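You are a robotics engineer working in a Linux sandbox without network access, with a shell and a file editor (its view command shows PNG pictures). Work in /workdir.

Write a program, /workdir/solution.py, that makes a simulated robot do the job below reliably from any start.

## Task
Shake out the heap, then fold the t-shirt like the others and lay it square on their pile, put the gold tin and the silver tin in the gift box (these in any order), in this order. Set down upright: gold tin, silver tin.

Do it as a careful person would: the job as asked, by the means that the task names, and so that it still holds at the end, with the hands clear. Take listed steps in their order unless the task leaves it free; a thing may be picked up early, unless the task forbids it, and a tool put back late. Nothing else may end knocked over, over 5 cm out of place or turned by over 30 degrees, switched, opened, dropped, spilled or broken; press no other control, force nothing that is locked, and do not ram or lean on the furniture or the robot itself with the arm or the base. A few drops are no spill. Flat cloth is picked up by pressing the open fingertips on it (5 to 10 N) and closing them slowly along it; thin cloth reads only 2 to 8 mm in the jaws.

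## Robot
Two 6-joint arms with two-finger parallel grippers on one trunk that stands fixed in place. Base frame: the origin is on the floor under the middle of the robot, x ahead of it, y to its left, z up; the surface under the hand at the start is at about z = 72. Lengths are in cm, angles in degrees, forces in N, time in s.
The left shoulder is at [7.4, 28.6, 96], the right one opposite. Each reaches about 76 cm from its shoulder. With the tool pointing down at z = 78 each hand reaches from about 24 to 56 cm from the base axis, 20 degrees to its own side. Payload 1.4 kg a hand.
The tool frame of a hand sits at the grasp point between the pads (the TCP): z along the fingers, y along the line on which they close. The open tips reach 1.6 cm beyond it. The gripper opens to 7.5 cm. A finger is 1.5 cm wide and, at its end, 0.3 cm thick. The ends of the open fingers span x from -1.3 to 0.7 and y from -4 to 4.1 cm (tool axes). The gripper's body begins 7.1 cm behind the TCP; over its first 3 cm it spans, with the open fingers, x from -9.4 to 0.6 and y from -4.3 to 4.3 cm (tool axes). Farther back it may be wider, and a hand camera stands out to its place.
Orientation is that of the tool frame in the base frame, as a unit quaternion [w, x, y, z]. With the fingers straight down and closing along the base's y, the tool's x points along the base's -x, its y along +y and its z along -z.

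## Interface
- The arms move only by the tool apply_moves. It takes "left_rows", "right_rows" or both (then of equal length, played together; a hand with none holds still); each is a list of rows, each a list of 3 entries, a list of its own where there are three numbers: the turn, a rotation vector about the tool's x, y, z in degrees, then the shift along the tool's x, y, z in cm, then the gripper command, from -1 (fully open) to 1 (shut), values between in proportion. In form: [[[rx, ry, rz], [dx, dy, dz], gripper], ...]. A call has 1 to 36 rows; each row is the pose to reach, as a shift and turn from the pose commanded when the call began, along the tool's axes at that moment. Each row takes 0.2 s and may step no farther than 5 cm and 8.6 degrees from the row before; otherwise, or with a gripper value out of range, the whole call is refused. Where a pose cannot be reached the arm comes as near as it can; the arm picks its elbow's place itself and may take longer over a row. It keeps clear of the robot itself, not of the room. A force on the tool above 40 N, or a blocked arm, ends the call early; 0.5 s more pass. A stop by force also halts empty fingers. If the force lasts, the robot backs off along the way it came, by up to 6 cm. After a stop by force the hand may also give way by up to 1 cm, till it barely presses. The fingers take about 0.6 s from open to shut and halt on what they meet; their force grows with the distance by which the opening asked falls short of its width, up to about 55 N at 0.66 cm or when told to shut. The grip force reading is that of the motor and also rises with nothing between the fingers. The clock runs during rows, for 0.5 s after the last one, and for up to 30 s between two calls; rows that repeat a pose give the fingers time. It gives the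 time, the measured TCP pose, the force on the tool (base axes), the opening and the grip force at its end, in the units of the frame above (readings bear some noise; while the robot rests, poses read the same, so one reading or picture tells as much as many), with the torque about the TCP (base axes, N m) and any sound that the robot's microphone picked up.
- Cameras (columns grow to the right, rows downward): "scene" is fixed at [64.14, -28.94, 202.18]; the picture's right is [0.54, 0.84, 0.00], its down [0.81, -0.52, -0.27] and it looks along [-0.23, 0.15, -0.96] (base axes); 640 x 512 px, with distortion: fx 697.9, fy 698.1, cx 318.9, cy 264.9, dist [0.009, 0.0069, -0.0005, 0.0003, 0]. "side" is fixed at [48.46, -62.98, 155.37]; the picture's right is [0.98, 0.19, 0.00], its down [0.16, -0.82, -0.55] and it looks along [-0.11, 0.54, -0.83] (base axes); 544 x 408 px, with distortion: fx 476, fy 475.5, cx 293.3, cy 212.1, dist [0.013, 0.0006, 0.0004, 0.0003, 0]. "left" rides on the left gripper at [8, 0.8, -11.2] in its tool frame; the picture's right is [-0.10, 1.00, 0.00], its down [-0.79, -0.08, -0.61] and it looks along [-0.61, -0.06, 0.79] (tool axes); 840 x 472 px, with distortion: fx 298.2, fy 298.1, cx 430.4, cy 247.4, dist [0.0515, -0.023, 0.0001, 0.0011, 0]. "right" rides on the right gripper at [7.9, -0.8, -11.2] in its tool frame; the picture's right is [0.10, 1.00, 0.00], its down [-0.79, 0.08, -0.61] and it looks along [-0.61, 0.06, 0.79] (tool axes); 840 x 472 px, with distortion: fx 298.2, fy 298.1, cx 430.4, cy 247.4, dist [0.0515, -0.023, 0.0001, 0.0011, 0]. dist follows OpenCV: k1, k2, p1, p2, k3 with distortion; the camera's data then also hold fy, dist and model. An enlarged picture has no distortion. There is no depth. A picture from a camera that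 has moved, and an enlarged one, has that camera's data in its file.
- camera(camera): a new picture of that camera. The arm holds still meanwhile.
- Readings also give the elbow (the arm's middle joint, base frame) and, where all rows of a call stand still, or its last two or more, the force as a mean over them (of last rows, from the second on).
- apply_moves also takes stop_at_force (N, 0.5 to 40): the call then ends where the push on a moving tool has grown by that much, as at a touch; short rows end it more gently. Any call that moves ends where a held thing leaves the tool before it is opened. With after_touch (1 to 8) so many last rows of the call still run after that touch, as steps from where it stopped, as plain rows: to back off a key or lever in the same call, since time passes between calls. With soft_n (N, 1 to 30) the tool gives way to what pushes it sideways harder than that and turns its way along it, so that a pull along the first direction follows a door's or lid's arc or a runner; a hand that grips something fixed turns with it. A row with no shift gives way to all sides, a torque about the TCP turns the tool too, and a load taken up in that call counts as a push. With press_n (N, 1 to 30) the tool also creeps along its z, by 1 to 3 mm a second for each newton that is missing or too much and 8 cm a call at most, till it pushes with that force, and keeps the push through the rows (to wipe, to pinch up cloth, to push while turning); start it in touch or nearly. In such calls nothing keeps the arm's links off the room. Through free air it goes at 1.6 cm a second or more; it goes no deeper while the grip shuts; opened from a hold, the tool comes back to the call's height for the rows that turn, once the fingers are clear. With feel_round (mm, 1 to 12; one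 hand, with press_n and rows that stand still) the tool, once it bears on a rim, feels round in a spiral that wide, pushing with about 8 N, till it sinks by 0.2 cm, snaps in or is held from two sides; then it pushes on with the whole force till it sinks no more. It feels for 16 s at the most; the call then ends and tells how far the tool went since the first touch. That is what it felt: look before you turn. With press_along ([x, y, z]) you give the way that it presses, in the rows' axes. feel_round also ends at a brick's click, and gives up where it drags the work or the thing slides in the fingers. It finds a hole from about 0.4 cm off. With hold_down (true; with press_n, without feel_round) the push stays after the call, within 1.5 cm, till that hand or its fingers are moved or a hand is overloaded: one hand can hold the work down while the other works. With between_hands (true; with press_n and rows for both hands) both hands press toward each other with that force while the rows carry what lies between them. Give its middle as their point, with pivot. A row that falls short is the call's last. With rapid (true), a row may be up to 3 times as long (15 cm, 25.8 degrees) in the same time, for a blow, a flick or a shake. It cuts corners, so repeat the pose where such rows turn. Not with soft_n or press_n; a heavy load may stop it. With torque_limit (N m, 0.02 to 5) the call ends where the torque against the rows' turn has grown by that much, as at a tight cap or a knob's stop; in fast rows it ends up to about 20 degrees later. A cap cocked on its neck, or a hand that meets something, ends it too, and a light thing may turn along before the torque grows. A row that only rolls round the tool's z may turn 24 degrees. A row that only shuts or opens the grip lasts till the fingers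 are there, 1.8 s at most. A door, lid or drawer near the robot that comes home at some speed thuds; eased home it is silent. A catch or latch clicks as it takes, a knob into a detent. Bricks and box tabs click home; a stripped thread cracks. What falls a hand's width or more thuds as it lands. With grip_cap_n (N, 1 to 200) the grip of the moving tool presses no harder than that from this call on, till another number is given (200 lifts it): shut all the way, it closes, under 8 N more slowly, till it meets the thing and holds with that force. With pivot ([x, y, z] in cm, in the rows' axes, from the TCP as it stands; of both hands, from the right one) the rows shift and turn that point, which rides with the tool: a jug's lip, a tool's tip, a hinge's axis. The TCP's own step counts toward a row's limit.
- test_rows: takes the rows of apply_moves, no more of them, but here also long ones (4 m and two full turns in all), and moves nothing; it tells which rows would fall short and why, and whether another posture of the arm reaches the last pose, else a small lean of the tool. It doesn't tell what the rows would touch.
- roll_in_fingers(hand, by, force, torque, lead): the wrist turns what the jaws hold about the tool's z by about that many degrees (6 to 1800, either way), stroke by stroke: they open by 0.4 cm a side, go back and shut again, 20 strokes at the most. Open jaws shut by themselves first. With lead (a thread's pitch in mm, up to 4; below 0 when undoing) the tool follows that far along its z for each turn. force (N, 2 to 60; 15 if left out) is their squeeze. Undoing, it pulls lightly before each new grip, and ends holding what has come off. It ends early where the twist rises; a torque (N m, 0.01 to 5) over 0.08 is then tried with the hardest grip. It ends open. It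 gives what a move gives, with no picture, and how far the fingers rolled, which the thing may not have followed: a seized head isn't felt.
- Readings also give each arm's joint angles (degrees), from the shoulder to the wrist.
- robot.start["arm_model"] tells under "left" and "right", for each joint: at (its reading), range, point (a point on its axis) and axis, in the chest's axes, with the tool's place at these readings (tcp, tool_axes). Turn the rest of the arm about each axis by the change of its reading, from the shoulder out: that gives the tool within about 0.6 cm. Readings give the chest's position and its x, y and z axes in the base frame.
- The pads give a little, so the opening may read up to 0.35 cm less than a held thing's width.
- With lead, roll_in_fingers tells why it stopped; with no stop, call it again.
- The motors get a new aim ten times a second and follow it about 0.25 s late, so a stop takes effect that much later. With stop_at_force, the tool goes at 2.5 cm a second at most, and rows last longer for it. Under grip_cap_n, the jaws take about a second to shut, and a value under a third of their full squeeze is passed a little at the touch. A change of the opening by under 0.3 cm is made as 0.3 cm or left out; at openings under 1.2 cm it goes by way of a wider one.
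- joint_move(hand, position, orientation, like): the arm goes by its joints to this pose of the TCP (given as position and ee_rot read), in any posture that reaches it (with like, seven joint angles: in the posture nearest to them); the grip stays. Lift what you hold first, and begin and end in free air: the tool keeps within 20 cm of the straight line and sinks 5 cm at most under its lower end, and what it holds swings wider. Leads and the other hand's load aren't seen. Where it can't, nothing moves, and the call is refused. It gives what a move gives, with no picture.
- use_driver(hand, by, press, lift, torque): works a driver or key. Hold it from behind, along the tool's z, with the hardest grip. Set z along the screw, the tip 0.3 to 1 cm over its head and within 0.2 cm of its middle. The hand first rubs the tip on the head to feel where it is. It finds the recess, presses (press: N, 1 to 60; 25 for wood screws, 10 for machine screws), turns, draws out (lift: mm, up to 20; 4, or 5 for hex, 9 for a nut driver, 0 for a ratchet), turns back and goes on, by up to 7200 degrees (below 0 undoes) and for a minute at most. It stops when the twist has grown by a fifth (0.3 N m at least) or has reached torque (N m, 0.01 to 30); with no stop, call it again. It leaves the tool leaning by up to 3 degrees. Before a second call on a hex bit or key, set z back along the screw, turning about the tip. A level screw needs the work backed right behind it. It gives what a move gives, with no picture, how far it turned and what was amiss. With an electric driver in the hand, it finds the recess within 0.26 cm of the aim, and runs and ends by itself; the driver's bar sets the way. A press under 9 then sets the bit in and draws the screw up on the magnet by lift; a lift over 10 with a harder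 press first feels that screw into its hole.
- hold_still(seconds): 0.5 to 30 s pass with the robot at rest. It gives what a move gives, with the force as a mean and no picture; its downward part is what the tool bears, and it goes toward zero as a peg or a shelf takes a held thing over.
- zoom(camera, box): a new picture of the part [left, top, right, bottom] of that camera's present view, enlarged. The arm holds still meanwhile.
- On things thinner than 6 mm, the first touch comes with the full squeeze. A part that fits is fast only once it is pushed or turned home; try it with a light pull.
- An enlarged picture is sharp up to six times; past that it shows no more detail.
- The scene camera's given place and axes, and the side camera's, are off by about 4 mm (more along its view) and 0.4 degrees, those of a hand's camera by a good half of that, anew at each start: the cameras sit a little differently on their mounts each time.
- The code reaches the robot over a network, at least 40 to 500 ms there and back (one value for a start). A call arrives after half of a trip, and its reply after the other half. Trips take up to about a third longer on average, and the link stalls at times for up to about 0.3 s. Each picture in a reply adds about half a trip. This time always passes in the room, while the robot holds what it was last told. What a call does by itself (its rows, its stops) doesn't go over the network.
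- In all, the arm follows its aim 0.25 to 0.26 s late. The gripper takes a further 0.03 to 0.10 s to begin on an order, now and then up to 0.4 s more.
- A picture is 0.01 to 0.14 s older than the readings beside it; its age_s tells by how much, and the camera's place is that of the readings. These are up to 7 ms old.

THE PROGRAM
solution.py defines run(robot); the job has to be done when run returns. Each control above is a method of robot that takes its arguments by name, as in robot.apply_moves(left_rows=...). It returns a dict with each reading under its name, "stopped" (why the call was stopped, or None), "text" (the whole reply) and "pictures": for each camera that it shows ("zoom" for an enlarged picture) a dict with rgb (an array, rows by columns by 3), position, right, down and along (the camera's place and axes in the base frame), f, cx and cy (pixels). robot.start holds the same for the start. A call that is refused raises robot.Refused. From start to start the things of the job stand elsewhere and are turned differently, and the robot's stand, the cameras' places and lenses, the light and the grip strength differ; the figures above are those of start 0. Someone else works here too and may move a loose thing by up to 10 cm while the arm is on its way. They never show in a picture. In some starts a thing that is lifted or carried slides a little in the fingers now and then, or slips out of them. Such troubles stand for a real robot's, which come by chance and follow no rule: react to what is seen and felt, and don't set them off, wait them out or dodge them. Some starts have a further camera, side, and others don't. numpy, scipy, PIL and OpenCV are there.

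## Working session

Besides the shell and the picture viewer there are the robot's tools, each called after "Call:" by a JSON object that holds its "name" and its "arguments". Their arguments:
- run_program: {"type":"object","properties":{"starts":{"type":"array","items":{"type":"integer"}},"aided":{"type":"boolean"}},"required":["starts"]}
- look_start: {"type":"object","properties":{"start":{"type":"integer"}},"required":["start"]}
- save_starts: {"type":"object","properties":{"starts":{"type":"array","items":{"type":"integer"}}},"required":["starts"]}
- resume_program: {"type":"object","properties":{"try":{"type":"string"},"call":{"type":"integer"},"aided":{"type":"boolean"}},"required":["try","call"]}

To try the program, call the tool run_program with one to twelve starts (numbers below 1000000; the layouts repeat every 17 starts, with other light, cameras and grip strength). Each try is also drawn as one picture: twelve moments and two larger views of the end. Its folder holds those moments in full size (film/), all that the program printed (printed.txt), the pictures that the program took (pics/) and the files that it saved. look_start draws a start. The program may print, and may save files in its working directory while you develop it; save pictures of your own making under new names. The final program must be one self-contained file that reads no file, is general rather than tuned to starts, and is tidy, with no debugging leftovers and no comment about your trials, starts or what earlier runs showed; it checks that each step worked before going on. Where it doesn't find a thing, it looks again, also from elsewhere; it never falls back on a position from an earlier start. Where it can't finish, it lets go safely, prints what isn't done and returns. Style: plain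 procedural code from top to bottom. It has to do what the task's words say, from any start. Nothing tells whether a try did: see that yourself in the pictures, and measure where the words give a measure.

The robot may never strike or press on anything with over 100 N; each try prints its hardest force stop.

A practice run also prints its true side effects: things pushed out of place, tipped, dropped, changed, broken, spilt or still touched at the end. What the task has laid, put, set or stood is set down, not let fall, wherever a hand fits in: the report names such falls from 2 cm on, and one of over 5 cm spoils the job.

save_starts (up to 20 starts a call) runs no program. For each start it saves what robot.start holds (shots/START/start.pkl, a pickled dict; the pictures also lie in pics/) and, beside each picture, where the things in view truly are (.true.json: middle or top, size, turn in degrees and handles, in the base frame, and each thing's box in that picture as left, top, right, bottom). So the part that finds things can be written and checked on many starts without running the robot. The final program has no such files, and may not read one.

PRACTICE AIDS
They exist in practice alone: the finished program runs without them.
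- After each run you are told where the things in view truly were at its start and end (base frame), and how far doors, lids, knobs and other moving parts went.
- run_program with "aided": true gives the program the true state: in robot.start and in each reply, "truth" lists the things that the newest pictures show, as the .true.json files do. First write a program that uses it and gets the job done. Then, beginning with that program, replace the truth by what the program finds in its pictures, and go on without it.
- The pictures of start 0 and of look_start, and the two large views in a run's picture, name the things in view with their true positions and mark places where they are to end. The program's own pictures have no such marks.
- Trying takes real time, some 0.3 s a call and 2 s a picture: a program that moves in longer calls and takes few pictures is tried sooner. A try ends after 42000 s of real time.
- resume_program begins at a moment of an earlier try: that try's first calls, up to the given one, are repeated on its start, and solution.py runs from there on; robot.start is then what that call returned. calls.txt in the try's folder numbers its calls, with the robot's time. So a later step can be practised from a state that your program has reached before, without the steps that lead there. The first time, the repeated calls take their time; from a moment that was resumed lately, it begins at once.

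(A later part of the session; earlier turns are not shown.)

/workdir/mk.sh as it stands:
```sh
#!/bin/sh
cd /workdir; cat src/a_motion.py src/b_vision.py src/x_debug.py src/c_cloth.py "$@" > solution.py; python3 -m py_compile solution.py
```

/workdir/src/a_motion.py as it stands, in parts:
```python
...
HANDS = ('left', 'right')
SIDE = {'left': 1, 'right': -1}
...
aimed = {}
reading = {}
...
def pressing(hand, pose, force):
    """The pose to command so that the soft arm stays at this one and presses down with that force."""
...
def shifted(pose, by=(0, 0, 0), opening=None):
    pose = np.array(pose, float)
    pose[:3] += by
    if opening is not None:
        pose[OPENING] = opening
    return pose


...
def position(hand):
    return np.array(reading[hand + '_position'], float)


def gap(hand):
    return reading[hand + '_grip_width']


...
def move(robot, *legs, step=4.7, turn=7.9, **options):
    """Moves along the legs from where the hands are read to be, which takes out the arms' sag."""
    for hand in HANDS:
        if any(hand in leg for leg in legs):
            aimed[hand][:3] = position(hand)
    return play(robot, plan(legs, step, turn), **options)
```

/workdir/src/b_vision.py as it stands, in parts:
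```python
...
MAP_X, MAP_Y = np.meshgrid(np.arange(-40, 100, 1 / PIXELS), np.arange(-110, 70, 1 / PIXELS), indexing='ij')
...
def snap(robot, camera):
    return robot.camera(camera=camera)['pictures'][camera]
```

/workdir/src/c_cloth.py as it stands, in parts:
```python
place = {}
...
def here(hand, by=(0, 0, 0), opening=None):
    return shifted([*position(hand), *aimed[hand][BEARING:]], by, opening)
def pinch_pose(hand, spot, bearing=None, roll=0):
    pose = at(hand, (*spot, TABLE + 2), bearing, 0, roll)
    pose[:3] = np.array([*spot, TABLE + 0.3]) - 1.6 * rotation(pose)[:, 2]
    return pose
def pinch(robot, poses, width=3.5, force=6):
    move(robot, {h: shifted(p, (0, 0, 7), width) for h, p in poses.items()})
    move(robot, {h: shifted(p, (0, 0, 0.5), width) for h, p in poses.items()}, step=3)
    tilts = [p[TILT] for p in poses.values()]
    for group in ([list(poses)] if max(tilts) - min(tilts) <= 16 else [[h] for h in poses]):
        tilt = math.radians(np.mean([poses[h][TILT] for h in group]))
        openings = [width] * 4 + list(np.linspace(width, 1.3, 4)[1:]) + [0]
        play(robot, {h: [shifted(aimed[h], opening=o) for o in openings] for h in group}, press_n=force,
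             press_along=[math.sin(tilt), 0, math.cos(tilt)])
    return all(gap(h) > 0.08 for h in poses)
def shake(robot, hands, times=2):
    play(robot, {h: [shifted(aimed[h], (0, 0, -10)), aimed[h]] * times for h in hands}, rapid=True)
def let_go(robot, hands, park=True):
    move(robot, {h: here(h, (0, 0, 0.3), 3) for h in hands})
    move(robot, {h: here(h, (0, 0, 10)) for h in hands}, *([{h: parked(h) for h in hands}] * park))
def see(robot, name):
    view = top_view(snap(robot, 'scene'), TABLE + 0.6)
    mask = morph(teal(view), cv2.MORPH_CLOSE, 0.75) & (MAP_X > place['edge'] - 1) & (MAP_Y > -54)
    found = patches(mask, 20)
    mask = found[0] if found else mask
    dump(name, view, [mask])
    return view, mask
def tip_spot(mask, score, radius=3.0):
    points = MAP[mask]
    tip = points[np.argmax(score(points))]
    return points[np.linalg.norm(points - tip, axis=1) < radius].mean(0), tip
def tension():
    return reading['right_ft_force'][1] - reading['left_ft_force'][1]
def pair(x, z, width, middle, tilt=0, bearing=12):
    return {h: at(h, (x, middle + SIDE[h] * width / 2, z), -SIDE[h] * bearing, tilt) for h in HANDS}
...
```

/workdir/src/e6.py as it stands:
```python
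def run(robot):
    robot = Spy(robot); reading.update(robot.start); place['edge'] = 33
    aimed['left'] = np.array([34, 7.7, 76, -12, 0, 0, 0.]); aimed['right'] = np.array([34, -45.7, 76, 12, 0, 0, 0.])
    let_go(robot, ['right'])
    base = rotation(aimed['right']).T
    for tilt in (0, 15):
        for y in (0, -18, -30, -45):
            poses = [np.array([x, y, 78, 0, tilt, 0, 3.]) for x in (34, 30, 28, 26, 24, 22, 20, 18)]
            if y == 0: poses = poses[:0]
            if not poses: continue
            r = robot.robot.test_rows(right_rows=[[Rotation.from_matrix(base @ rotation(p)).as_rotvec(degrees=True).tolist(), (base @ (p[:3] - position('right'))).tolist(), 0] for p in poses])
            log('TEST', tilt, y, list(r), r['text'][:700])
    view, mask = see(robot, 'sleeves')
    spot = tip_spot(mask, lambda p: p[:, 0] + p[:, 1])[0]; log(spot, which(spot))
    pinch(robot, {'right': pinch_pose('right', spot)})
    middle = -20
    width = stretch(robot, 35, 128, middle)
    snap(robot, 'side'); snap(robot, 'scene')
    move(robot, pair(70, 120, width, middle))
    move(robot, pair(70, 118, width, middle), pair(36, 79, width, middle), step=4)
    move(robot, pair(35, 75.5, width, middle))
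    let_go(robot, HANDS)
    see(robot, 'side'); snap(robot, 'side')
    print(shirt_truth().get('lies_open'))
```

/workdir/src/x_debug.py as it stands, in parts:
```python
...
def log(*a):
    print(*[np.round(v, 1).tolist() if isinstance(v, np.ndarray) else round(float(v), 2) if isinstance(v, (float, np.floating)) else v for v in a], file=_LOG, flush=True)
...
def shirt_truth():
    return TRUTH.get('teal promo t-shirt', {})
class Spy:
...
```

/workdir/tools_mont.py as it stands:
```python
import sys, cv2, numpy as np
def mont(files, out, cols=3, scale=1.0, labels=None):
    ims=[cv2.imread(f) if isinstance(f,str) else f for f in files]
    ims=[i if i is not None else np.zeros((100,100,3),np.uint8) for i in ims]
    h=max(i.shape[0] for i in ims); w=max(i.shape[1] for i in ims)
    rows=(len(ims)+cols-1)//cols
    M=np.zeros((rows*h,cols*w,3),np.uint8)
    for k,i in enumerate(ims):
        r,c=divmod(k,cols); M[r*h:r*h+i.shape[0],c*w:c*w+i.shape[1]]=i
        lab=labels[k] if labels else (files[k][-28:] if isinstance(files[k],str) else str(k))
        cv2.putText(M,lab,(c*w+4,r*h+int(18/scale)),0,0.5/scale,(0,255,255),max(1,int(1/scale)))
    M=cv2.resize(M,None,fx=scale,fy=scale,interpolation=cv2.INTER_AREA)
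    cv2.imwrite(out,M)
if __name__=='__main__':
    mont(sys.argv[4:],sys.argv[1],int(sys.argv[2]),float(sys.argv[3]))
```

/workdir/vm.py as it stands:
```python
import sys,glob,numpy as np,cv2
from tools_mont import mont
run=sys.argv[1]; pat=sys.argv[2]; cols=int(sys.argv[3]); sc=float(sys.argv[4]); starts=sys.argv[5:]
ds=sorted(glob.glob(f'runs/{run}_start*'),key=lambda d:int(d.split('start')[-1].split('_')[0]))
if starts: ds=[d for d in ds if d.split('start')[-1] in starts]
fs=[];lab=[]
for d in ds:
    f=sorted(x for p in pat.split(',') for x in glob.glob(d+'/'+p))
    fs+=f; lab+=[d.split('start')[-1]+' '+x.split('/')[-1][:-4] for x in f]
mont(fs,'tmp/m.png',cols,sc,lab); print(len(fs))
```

```bash
cd /workdir; python3 - <<'E'
s=open('src/c_cloth.py').read()
a=s.index("def pinch(robot"); b=s.index("def shake(")
s=s[:a]+'''def pinch(robot, poses, width=3.5, force=6):
    move(robot, {h: shifted(p, (0, 0, 9), width) for h, p in poses.items()},
         {h: shifted(p, (0, 0, 4), width) for h, p in poses.items()})
    pressed = {h: shifted(pressing(h, p, force), opening=width) for h, p in poses.items()}
    move(robot, {h: shifted(p, opening=width) for h, p in poses.items()}, pressed, pressed,
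         {**{h: shifted(p, (0, 0, 0.05), 1.3) for h, p in pressed.items()}, 'rows': 4},
         {**{h: shifted(p, opening=0) for h, p in pressed.items()}, 'rows': 1}, {**{h: shifted(p, (0, 0, 0.1), 0) for h, p in pressed.items()}, 'rows': 3},
         {h: shifted(p, (0, 0, 2), 0) for h, p in poses.items()}, step=2.5)
    return all(gap(h) > 0.08 for h in poses)
'''+s[b:]
open('src/c_cloth.py','w').write(s)
s=open('src/e6.py').read()
a=s.index("    base = rotation"); b=s.index("    view, mask = see(robot, 'sleeves')")
s=s[:a]+s[b:]
s=s.replace("    pinch(robot, {'right': pinch_pose('right', spot)})\n","    if not pinch(robot, {'right': pinch_pose('right', spot)}): return\n")
open('src/e6.py','w').write(s)
E
./mk.sh src/e6.py
```

```text
(no output)
```

Call:
{"name": "resume_program", "arguments": {"try": "008_start11", "call": 70, "aided": true}}

```text
start 11: the program ran to its end; ended at 176 s after 21 calls; force stops 0; side effects: none; picture: runs/011_start11/film.png
truly, at the start (base frame, cm): teal promo t-shirt middle [56.3, -47.1, 75.6], its own corners (two of the hem, then the upper outer ends) [[55.9, -54.5, 72.3], [54.2, -45.9, 74.0], [66.4, -45.6, 72.1], [48.6, -52.5, 72.1]], the middle of its top edge [61.1, -37.8, 72.3], 17% lying open; gold tin middle [42.8, -5.8, 75.3], turned -90.0 degrees; gift box top [56.3, -9.4, 72.8], turned -90.0 degrees; silver tin middle [42.8, -13.2, 75.3], turned -90.0 degrees; barcode reader clear key middle [41.6, 18.8, 76.3], slid to -0.0 (shut 0.0, open 0.2); barcode reader power key middle [43.0, 21.2, 76.3], slid to -0.0 (shut 0.0, open 0.2); barcode reader middle [44.0, 19.0, 74.2], turned -30.0 degrees; gift tray middle [50.3, -9.5, 72.5], turned -90.0 degrees; gift box middle [56.3, -9.4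, 74.9], turned -90.0 degrees
truly, at the end (base frame, cm): teal promo t-shirt middle [48.5, -14.4, 73.0], its own corners (two of the hem, then the upper outer ends) [[61.2, -38.0, 72.2], [33.1, -29.9, 72.3], [37.9, 4.8, 72.1], [61.4, -12.4, 72.3]], the middle of its top edge [45.8, -12.8, 72.2], 59% lying open; gold tin middle [63.8, 13.8, 75.3], turned -94.0 degrees; gift box top [74.9, 13.0, 72.8], turned -92.0 degrees; silver tin middle [61.4, 9.6, 75.3], turned -91.0 degrees; barcode reader power key middle [43.0, 21.2, 76.3], slid to -0.0 (shut 0.0, open 0.2); barcode reader clear key middle [41.6, 18.8, 76.3], slid to -0.0 (shut 0.0, open 0.2); barcode reader middle [44.0, 19.0, 74.2], turned -30.0 degrees; strawberry wafer pack middle [62.0, 33.5, 73.1], turned -86.0 degrees; folded teal t-shirt middle [56.3, -74.2, 77.8], turned -77.0 degrees
truly, parts that move: barcode reader clear key slides from 0 (shut) to 2 (open) mm: -0 at the start, -0 to -0 on the way, -0 at the end; barcode reader power key slides from 0 (shut) to 2 (open) mm: -0 at the start, -0 to -0 on the way, -0 at the end
0.59
```

```bash
cd /workdir; cut -c1-210 runs/011_start11/log.txt; python3 vm.py 011 'v_*,pics/*side.png' 3 0.9
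```

```text
1 let_go t=135.8 real 12 n 1  r [33.1, -44.7, 74.1] b12 t0 err[-0.6, -1.2, -0.6] 1deg F[0.5, 1.7, 6.9] w2.94
2 let_go t=138.9 real 51 n 12  r [22.0, -54.0, 100.0] b-56 t0 err[-0.2, -0.2, -1.0] 1deg F[-1.5, 0.9, -1.3] w2.94
3 see camera scene [[60, -37, 72], [65, -2, 73], [34, 9, 75], [33, -36, 63]] neck [41.0, -15.6, 72.8] open 0.66
[64.4000015258789, -3.9000000953674316] (1, 2.2)
4 pinch t=143.2 real 107 n 17  r [63.4, -4.3, 77.5] b24 t40 err[-0.2, 0.1, 1.7] 1deg F[1.7, 0.3, 0.5] w3.56
5 pinch t=153.5 real 214 n 18  r [63.4, -4.3, 75.5] b24 t40 err[0.1, 0.2, -1.6] 1deg F[2.1, 0.4, 1.1] w0.13
6 stretch t=157.2 real 244 n 15  l [46.0, -3.5, 128.0] b-12 t82 err[-0.2, -0.5, -1.5] 2deg F[-1.1, 1.6, -2.3] w0.29 | r [46.0, -36.5, 128.0] b12 t66 err[-0.1, -0.2, -0.1] 1deg F[-1.3, 0.9, -2.7] w0.13
7 stretch t=158.1 real 251 n 1  l [46.0, -2.2, 128.0] b-12 t80 err[-0.2, -0.4, 0.6] 1deg F[-1.0, 1.1, -2.7] w0.29 | r [46.0, -37.8, 128.0] b12 t68 err[0.1, 0.1, -0.0] 2deg F[-0.8, 0.5, -2.3] w0.13
8 stretch t=159.0 real 258 n 1  l [46.0, -0.9, 128.0] b-12 t78 err[0.4, -0.8, -1.0] 3deg F[1.7, -2.6, 2.2] w0.29 | r [46.0, -39.1, 128.0] b12 t68 err[-0.2, 0.4, 0.3] 1deg F[-0.4, 1.0, -0.9] w0.13
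9 stretch t=159.9 real 267 n 1  l [46.0, 0.1, 128.0] b-12 t78 err[-0.0, -0.4, 0.4] 2deg F[-0.4, -0.6, -1.9] w0.29 | r [46.0, -40.1, 128.0] b12 t68 err[-0.0, 0.3, 0.1] 2deg F[-1.6, 3.0, -2.3] w0.13
10 stretch t=160.9 real 276 n 1  l [46.0, 1.2, 128.0] b-12 t76 err[-0.2, -0.4, 0.0] 3deg F[-0.1, -2.8, -2.1] w0.29 | r [46.0, -41.2, 128.0] b12 t70 err[0.2, 0.4, -0.4] 4deg F[0.6, 1.0, 1.5] w0.13
11 stretch t=162.0 real 285 n 1  l [46.0, 2.4, 128.0] b-12 t76 err[-0.2, -0.6, 0.1] 4deg F[0.3, -4.0, 2.1] w0.29 | r [46.0, -42.4, 128.0] b12 t70 err[-0.4, 0.7, 0.4] 5deg F[-1.6, 5.5, -1.9] w0.13
stretched 43.39 9.5
12 shake<stretch t=164.2 real 303 n 4  l [46.0, 2.4, 128.0] b-12 t76 err[-0.5, -0.3, 1.3] 4deg F[-0.8, -2.6, -3.1] w0.29 | r [46.0, -42.4, 128.0] b12 t70 err[-0.6, 0.9, 0.7] 4deg F[-1.0, 4.2, -3.5] w0.13
13  camera side
14  camera scene [[49, -39, 97], [48, -39, 127], [46, 2, 127], [43, -11, 84]] neck [45.1, -14.8, 111.7] open 0.14
15  t=166.6 real 321 n 6  l [70.0, 1.7, 120.0] b-12 t100 err[0.1, 0.0, -1.6] 4deg F[-4.1, -0.6, -1.2] w0.29 | r [70.0, -41.7, 120.0] b12 t88 err[0.4, 0.0, -0.9] 5deg F[-2.3, 2.9, -1.0] w0.13
16  t=170.0 real 349 n 14  l [36.0, 1.7, 79.0] b-12 t0 err[1.6, 0.2, 2.0] 6deg F[1.2, -5.1, -0.6] w0.29 | r [36.0, -41.7, 79.0] b12 t0 err[0.1, 0.2, 1.1] 6deg F[0.5, 4.4, 0.9] w0.13
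17  t=171.1 real 360 n 2  l [35.0, 1.7, 75.5] b-12 t0 err[-0.1, 0.1, 0.1] 6deg F[0.0, -4.0, 0.2] w0.29 | r [35.0, -41.7, 75.5] b12 t0 err[-0.2, 0.2, -0.1] 6deg F[-0.4, 4.1, 0.8] w0.13
18 let_go t=171.9 real 367 n 1  l [34.9, 1.8, 75.9] b-12 t0 err[-0.7, 2.0, -0.5] 1deg F[0.1, -1.6, 0.2] w2.99 | r [34.8, -41.5, 75.7] b12 t0 err[-0.1, -2.0, -0.3] 1deg F[-0.7, -0.9, -1.1] w3.04
19 let_go t=175.0 real 380 n 12  l [28.0, 40.0, 100.0] b24 t0 err[-0.4, 0.1, 0.2] 2deg F[-0.5, -0.6, -1.9] w2.99 | r [22.0, -54.0, 100.0] b-56 t0 err[0.3, -0.5, -0.2] 1deg F[-1.3, 1.1, -0.5] w3.04
20 see camera scene [[61, -38, 72], [33, -30, 72], [38, 5, 72], [61, -12, 72]] neck [45.8, -12.8, 72.2] open 0.59
21  camera side
4
```

View /workdir/tmp/m.png

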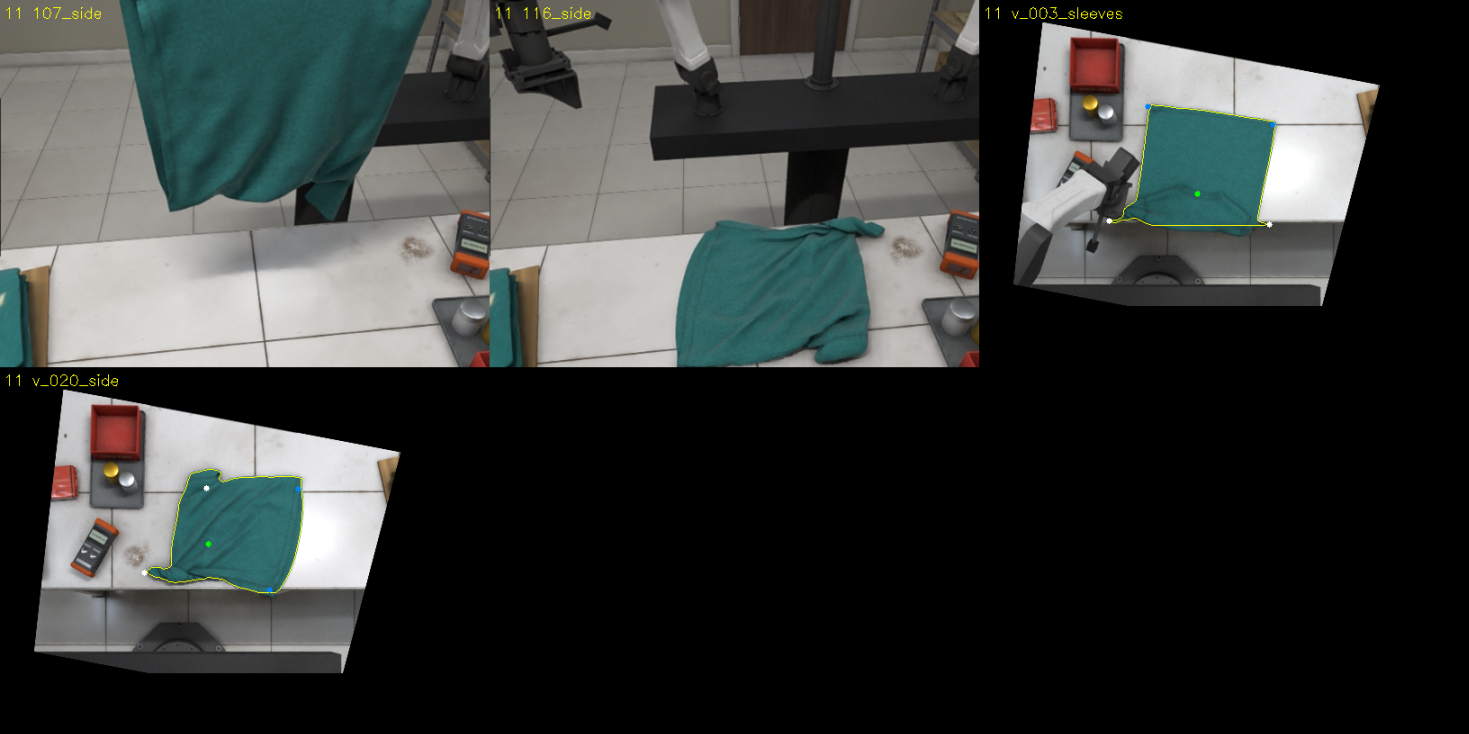

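```bash
cd /workdir
python3 - <<'E'
s=open('src/c_cloth.py').read()
s=s.replace("""{**{h: shifted(p, (0, 0, 0.05), 1.3) for h, p in pressed.items()}, 'rows': 4},
         {**{h: shifted(p, opening=0) for h, p in pressed.items()}, 'rows': 1}, {**{h: shifted(p, (0, 0, 0.1), 0) for h, p in pressed.items()}, 'rows': 3},
""","""{**{h: shifted(p, opening=1.4) for h, p in pressed.items()}, 'rows': 3},
         {h: shifted(p, opening=0) for h, p in pressed.items()},
""")
open('src/c_cloth.py','w').write(s)
E
cat > src/e8.py <<'E'


def apart(): return float(np.linalg.norm(position('left') - position('right')))
def run(robot):
    robot = Spy(robot); reading.update(robot.start); place['edge'] = 33
    aimed['left'] = np.array([34, 7.7, 76, -12, 0, 0, 0.]); aimed['right'] = np.array([34, -45.7, 76, 12, 0, 0, 0.])
    move(robot, pair(28, 75.5, 48, -19))
    let_go(robot, HANDS)
    view, mask = see(robot, 'sleeves')
    spots = {h: tip_spot(mask, lambda p: p[:, 0] + SIDE[h] * p[:, 1], 3.5)[0] for h in HANDS}
    if not pinch(robot, {h: pinch_pose(h, s) for h, s in spots.items()}): return
    middle = -19; width = apart() + 1
    move(robot, {h: here(h, (-4, 0, 12)) for h in HANDS}, pair(48, 126, width, middle))
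    shake(robot, HANDS)
    snap(robot, 'side'); snap(robot, 'scene')
    move(robot, pair(60, 122, width, middle), {**pair(60, 122, width, middle), 'rows': 3})
    move(robot, pair(60, 116, width, middle), pair(28, 84, width, middle), step=4)
    see(robot, 'hemheld'); snap(robot, 'side')
    move(robot, pair(28, 78, width, middle))
    let_go(robot, ['right'])
    view, mask = see(robot, 'top'); snap(robot, 'side')
    neck = shirt_truth()['neck']
    band = mask & (np.abs(MAP_Y - neck[1] - 13) < 1)
    spot = np.array([MAP_X[band].max() - 1.7, neck[1] + 13]); log('spot', spot)
    if not pinch(robot, {'right': pinch_pose('right', spot)}): return
    width = 42
    move(robot, {h: here(h, (0, 0, 10)) for h in HANDS}, pair(44, 124, width - 2, middle))
    move(robot, pair(44, 124, width, middle)); log('tension', tension(), apart())
    shake(robot, HANDS)
    snap(robot, 'side'); snap(robot, 'scene')
    move(robot, pair(36, 120, width, middle), {**pair(36, 120, width, middle), 'rows': 3})
    move(robot, pair(36, 113, width, middle), pair(63, 86, width, middle), pair(63, 79, width, middle), step=4)
    let_go(robot, HANDS)
    see(robot, 'side'); snap(robot, 'side')
    print(shirt_truth().get('lies_open'))
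E
./mk.sh src/e8.py
```

```text
(no output)
```

Call:
{"name": "resume_program", "arguments": {"try": "008_start11", "call": 70, "aided": true}}

```text
start 11: the program crashed; ended at 163 s after 19 calls; force stops 0; side effects: promo tee on the floor; picture: runs/012_start11/film.png
truly, at the start (base frame, cm): teal promo t-shirt middle [56.3, -47.1, 75.6], its own corners (two of the hem, then the upper outer ends) [[55.9, -54.5, 72.3], [54.2, -45.9, 74.0], [66.4, -45.6, 72.1], [48.6, -52.5, 72.1]], the middle of its top edge [61.1, -37.8, 72.3], 17% lying open; gold tin middle [42.8, -5.8, 75.3], turned -90.0 degrees; gift box top [56.3, -9.4, 72.8], turned -90.0 degrees; silver tin middle [42.8, -13.2, 75.3], turned -90.0 degrees; barcode reader clear key middle [41.6, 18.8, 76.3], slid to -0.0 (shut 0.0, open 0.2); barcode reader power key middle [43.0, 21.2, 76.3], slid to -0.0 (shut 0.0, open 0.2); barcode reader middle [44.0, 19.0, 74.2], turned -30.0 degrees; gift tray middle [50.3, -9.5, 72.5], turned -90.0 degrees; gift box middle [56.3, -9.4, 74.9], turned -90.0 degrees
truly, at the end (base frame, cm): teal promo t-shirt middle [32.5, -18.9, 1.4], its own corners (two of the hem, then the upper outer ends) [[18.8, -35.0, 0.2], [22.5, -5.8, 5.0], [40.7, 0.6, 0.9], [43.7, -35.3, 0.9]], the middle of its top edge [47.6, -17.3, 0.4], 43% lying open; gold tin middle [63.8, 13.8, 75.3], turned -94.0 degrees; gift box top [74.9, 13.0, 72.8], turned -92.0 degrees; silver tin middle [61.4, 9.6, 75.3], turned -91.0 degrees; barcode reader clear key middle [41.6, 18.8, 76.3], slid to -0.0 (shut 0.0, open 0.2); barcode reader middle [44.0, 19.0, 74.2], turned -30.0 degrees; barcode reader power key middle [43.0, 21.2, 76.3], slid to -0.0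 (shut 0.0, open 0.2)
truly, parts that move: barcode reader clear key slides from 0 (shut) to 2 (open) mm: -0 at the start, -0 to -0 on the way, -0 at the end; barcode reader power key slides from 0 (shut) to 2 (open) mm: -0 at the start, -0 to -0 on the way, -0 at the end
Traceback (most recent call last):
  File "solution.py", line 396, in run
    spot = np.array([MAP_X[band].max() - 1.7, neck[1] + 13]); log('spot', spot)
                     ~~~~~~~~~~~~~~~^^
ValueError: zero-size array to reduction operation maximum which has no identity
```

```bash
cd /workdir; cut -c1-210 runs/012_start11/log.txt; python3 vm.py 012 'v_*,pics/*side.png' 3 0.9
```

```text
1  t=136.1 real 16 n 2  l [28.0, 5.0, 75.5] b-12 t0 err[-1.0, 1.1, -1.2] 1deg F[1.4, -2.2, -0.8] w0.29 | r [28.0, -43.0, 75.5] b12 t0 err[-1.5, -0.2, -1.7] 3deg F[1.5, 0.1, -0.7] w0.26
2 let_go t=136.9 real 27 n 1  l [27.0, 6.1, 74.6] b-12 t0 err[-0.0, 0.5, -0.1] 1deg F[1.7, -0.9, -1.7] w2.99 | r [26.5, -43.2, 74.1] b12 t0 err[-0.0, -0.6, 0.1] 2deg F[0.1, -0.5, -1.2] w2.94
3 let_go t=140.0 real 52 n 12  l [28.0, 40.0, 100.0] b24 t0 err[0.0, -0.6, 1.0] 2deg F[-1.6, -0.5, -1.0] w2.99 | r [22.0, -54.0, 100.0] b-56 t0 err[0.5, -0.5, 0.3] 1deg F[-0.9, 1.6, -2.1] w2.94
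4 see camera scene [[19, -35, 0], [22, -6, 5], [41, 1, 1], [44, -35, 1]] neck [47.6, -17.3, 0.4] open 0.43
5 pinch t=143.2 real 78 n 13 stopped in row 12 (left hand): the arm was blocked (arm near the other arm); the commanded pose is now the measured one l [32.5, -6.9, 77.9] b-54 t0 err[-0.2, 5.1, 5.7] 9deg F[1.3, 
    TEXT stops so far: 1 | stopped in row 12 (left hand): the arm was blocked (arm near the other arm); the commanded pose is now the measured one
6 pinch t=144.9 real 90 n 13  l [32.5, -6.9, 75.9] b-54 t0 err[0.4, 1.0, 0.2] 2deg F[-0.8, 2.0, -0.4] w3.59 | r [32.4, -22.6, 75.9] b16 t0 err[-0.2, -0.7, 0.7] 2deg F[0.1, -0.7, 1.3] w3.56
    TEXT left hand out of reach, approached as far as the arm can: row 5 (row 5: the arm would meet the other arm; short by 1.2 cm and 1.0 degrees) | right hand out of reach, approached as far as the arm can: r
7  t=148.8 real 119 n 16  l [48.0, -9.8, 126.0] b-12 t88 err[-0.4, 0.0, -0.3] 1deg F[-2.0, 3.6, -1.5] w0.00 | r [48.0, -28.2, 126.0] b12 t62 err[-0.6, -0.6, -0.4] 1deg F[-0.3, 0.6, -1.7] w0.00
    TEXT stops so far: 1
8 shake t=150.4 real 131 n 4  l [48.0, -9.8, 126.0] b-12 t88 err[-0.3, -0.1, -0.6] 2deg F[0.0, 1.2, -0.7] w0.00 | r [48.0, -28.2, 126.0] b12 t62 err[-0.6, -0.6, -0.2] 2deg F[-0.6, -0.5, -0.2] w0.00
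    TEXT stops so far: 1
9  camera side
10  camera scene [[19, -35, 0], [22, -6, 5], [41, 1, 1], [44, -35, 1]] neck [47.6, -17.3, 0.4] open 0.43
11  t=152.7 real 150 n 6  l [60.0, -9.8, 122.0] b-12 t100 err[-0.2, 0.5, -0.1] 2deg F[-0.8, 0.9, -0.6] w0.00 | r [60.0, -28.2, 122.0] b12 t68 err[-0.1, -0.6, -0.7] 2deg F[-0.1, -0.3, -0.8] w0.00
    TEXT stops so far: 1
12  t=156.2 real 174 n 14  l [28.0, -9.8, 84.0] b-12 t0 err[0.9, -0.9, 0.9] 2deg F[1.4, -1.0, 1.1] w0.00 | r [28.0, -28.2, 84.0] b12 t0 err[0.9, 1.4, 0.8] 2deg F[2.1, 0.0, 0.5] w0.00
    TEXT stops so far: 1
13 see camera scene [[19, -35, 0], [22, -6, 5], [41, 1, 1], [44, -35, 1]] neck [47.6, -17.3, 0.4] open 0.43
14  camera side
15  t=157.8 real 187 n 2  l [28.0, -9.8, 78.0] b-12 t0 err[-0.1, 0.3, -0.2] 2deg F[1.0, -0.5, 0.5] w0.00 | r [28.0, -28.2, 78.0] b12 t0 err[-0.1, 0.4, -0.1] 2deg F[-0.9, -0.7, 0.0] w0.00
    TEXT stops so far: 1
16 let_go t=159.2 real 199 n 1  r [27.8, -27.9, 78.2] b12 t0 err[-0.0, -0.1, -0.3] 2deg F[-0.8, -0.2, 0.4] w2.99
    TEXT stops so far: 1
17 let_go t=162.2 real 222 n 12  r [22.0, -54.0, 100.0] b-56 t0 err[-0.9, -0.3, -0.3] 1deg F[-0.1, -0.2, 0.1] w2.99
    TEXT stops so far: 1
18 see camera scene [[19, -35, 0], [22, -6, 5], [41, 1, 1], [44, -35, 1]] neck [47.6, -17.3, 0.4] open 0.43
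19  camera side
6
```

View /workdir/tmp/m.png

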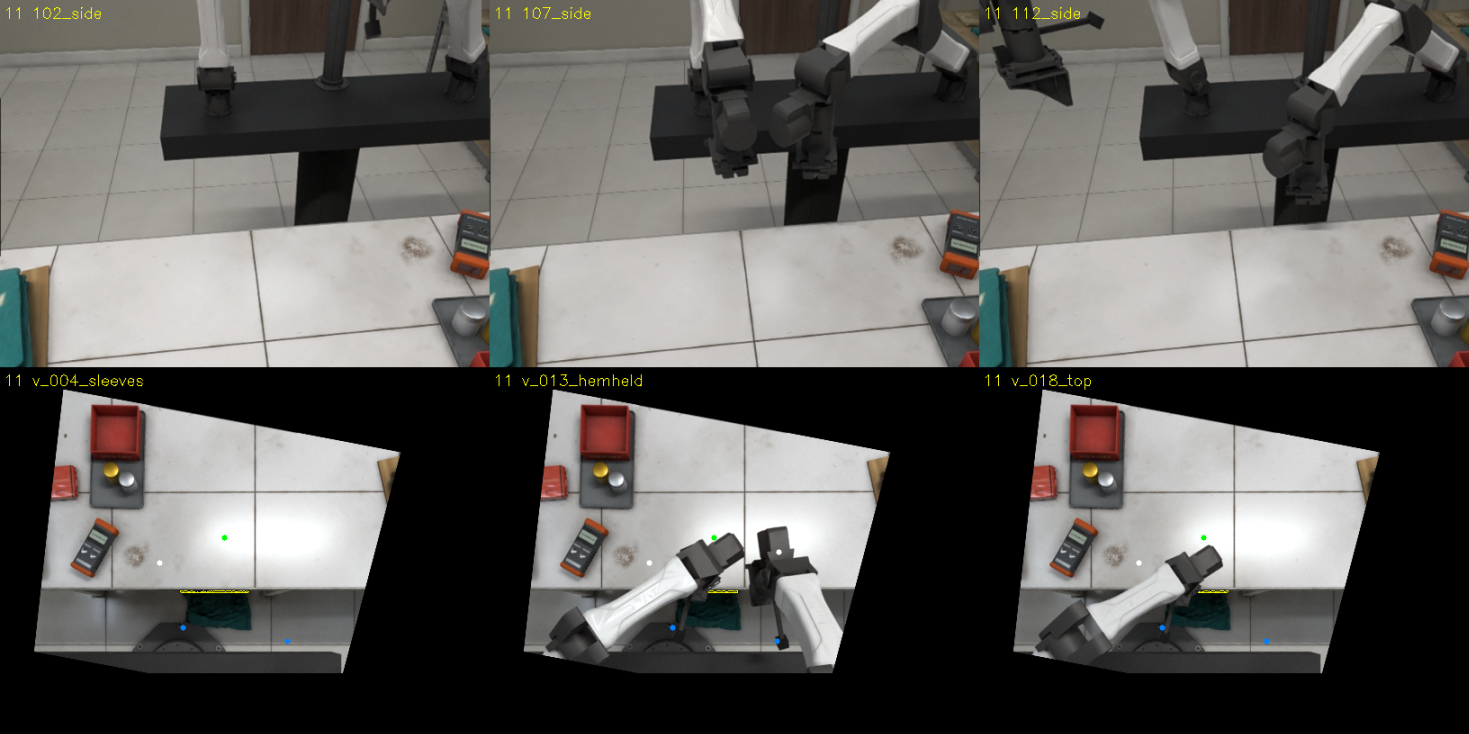

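```bash
cd /workdir; ls; ls runs; wc -l src/*
```

```text
__pycache__
dry.py
e1.py
e2.py
e3.py
e4.py
kin.py
mk.sh
pics
runs
shots
solution.py
src
start0
tl.py
tmp
tools_mont.py
vm.py
xlib.py
002_start1
003_start3
004_start3
005_start11
005_start12
005_start4
005_start8
006_start1
006_start15
006_start2
006_start3
007_start1
007_start10
007_start14
007_start15
007_start20
007_start22
007_start23
007_start3
007_start32
007_start5
007_start6
007_start9
008_start1
008_start10
008_start11
008_start12
008_start14
008_start15
008_start3
008_start6
008_start8
008_start9
009_start11
010_start3
011_start11
012_start11
  206 src/a_motion.py
   61 src/b_vision.py
   52 src/c_cloth.py
  119 src/e5.py
   18 src/e6.py
   16 src/e7.py
   35 src/e8.py
   53 src/x_debug.py
  560 total
```

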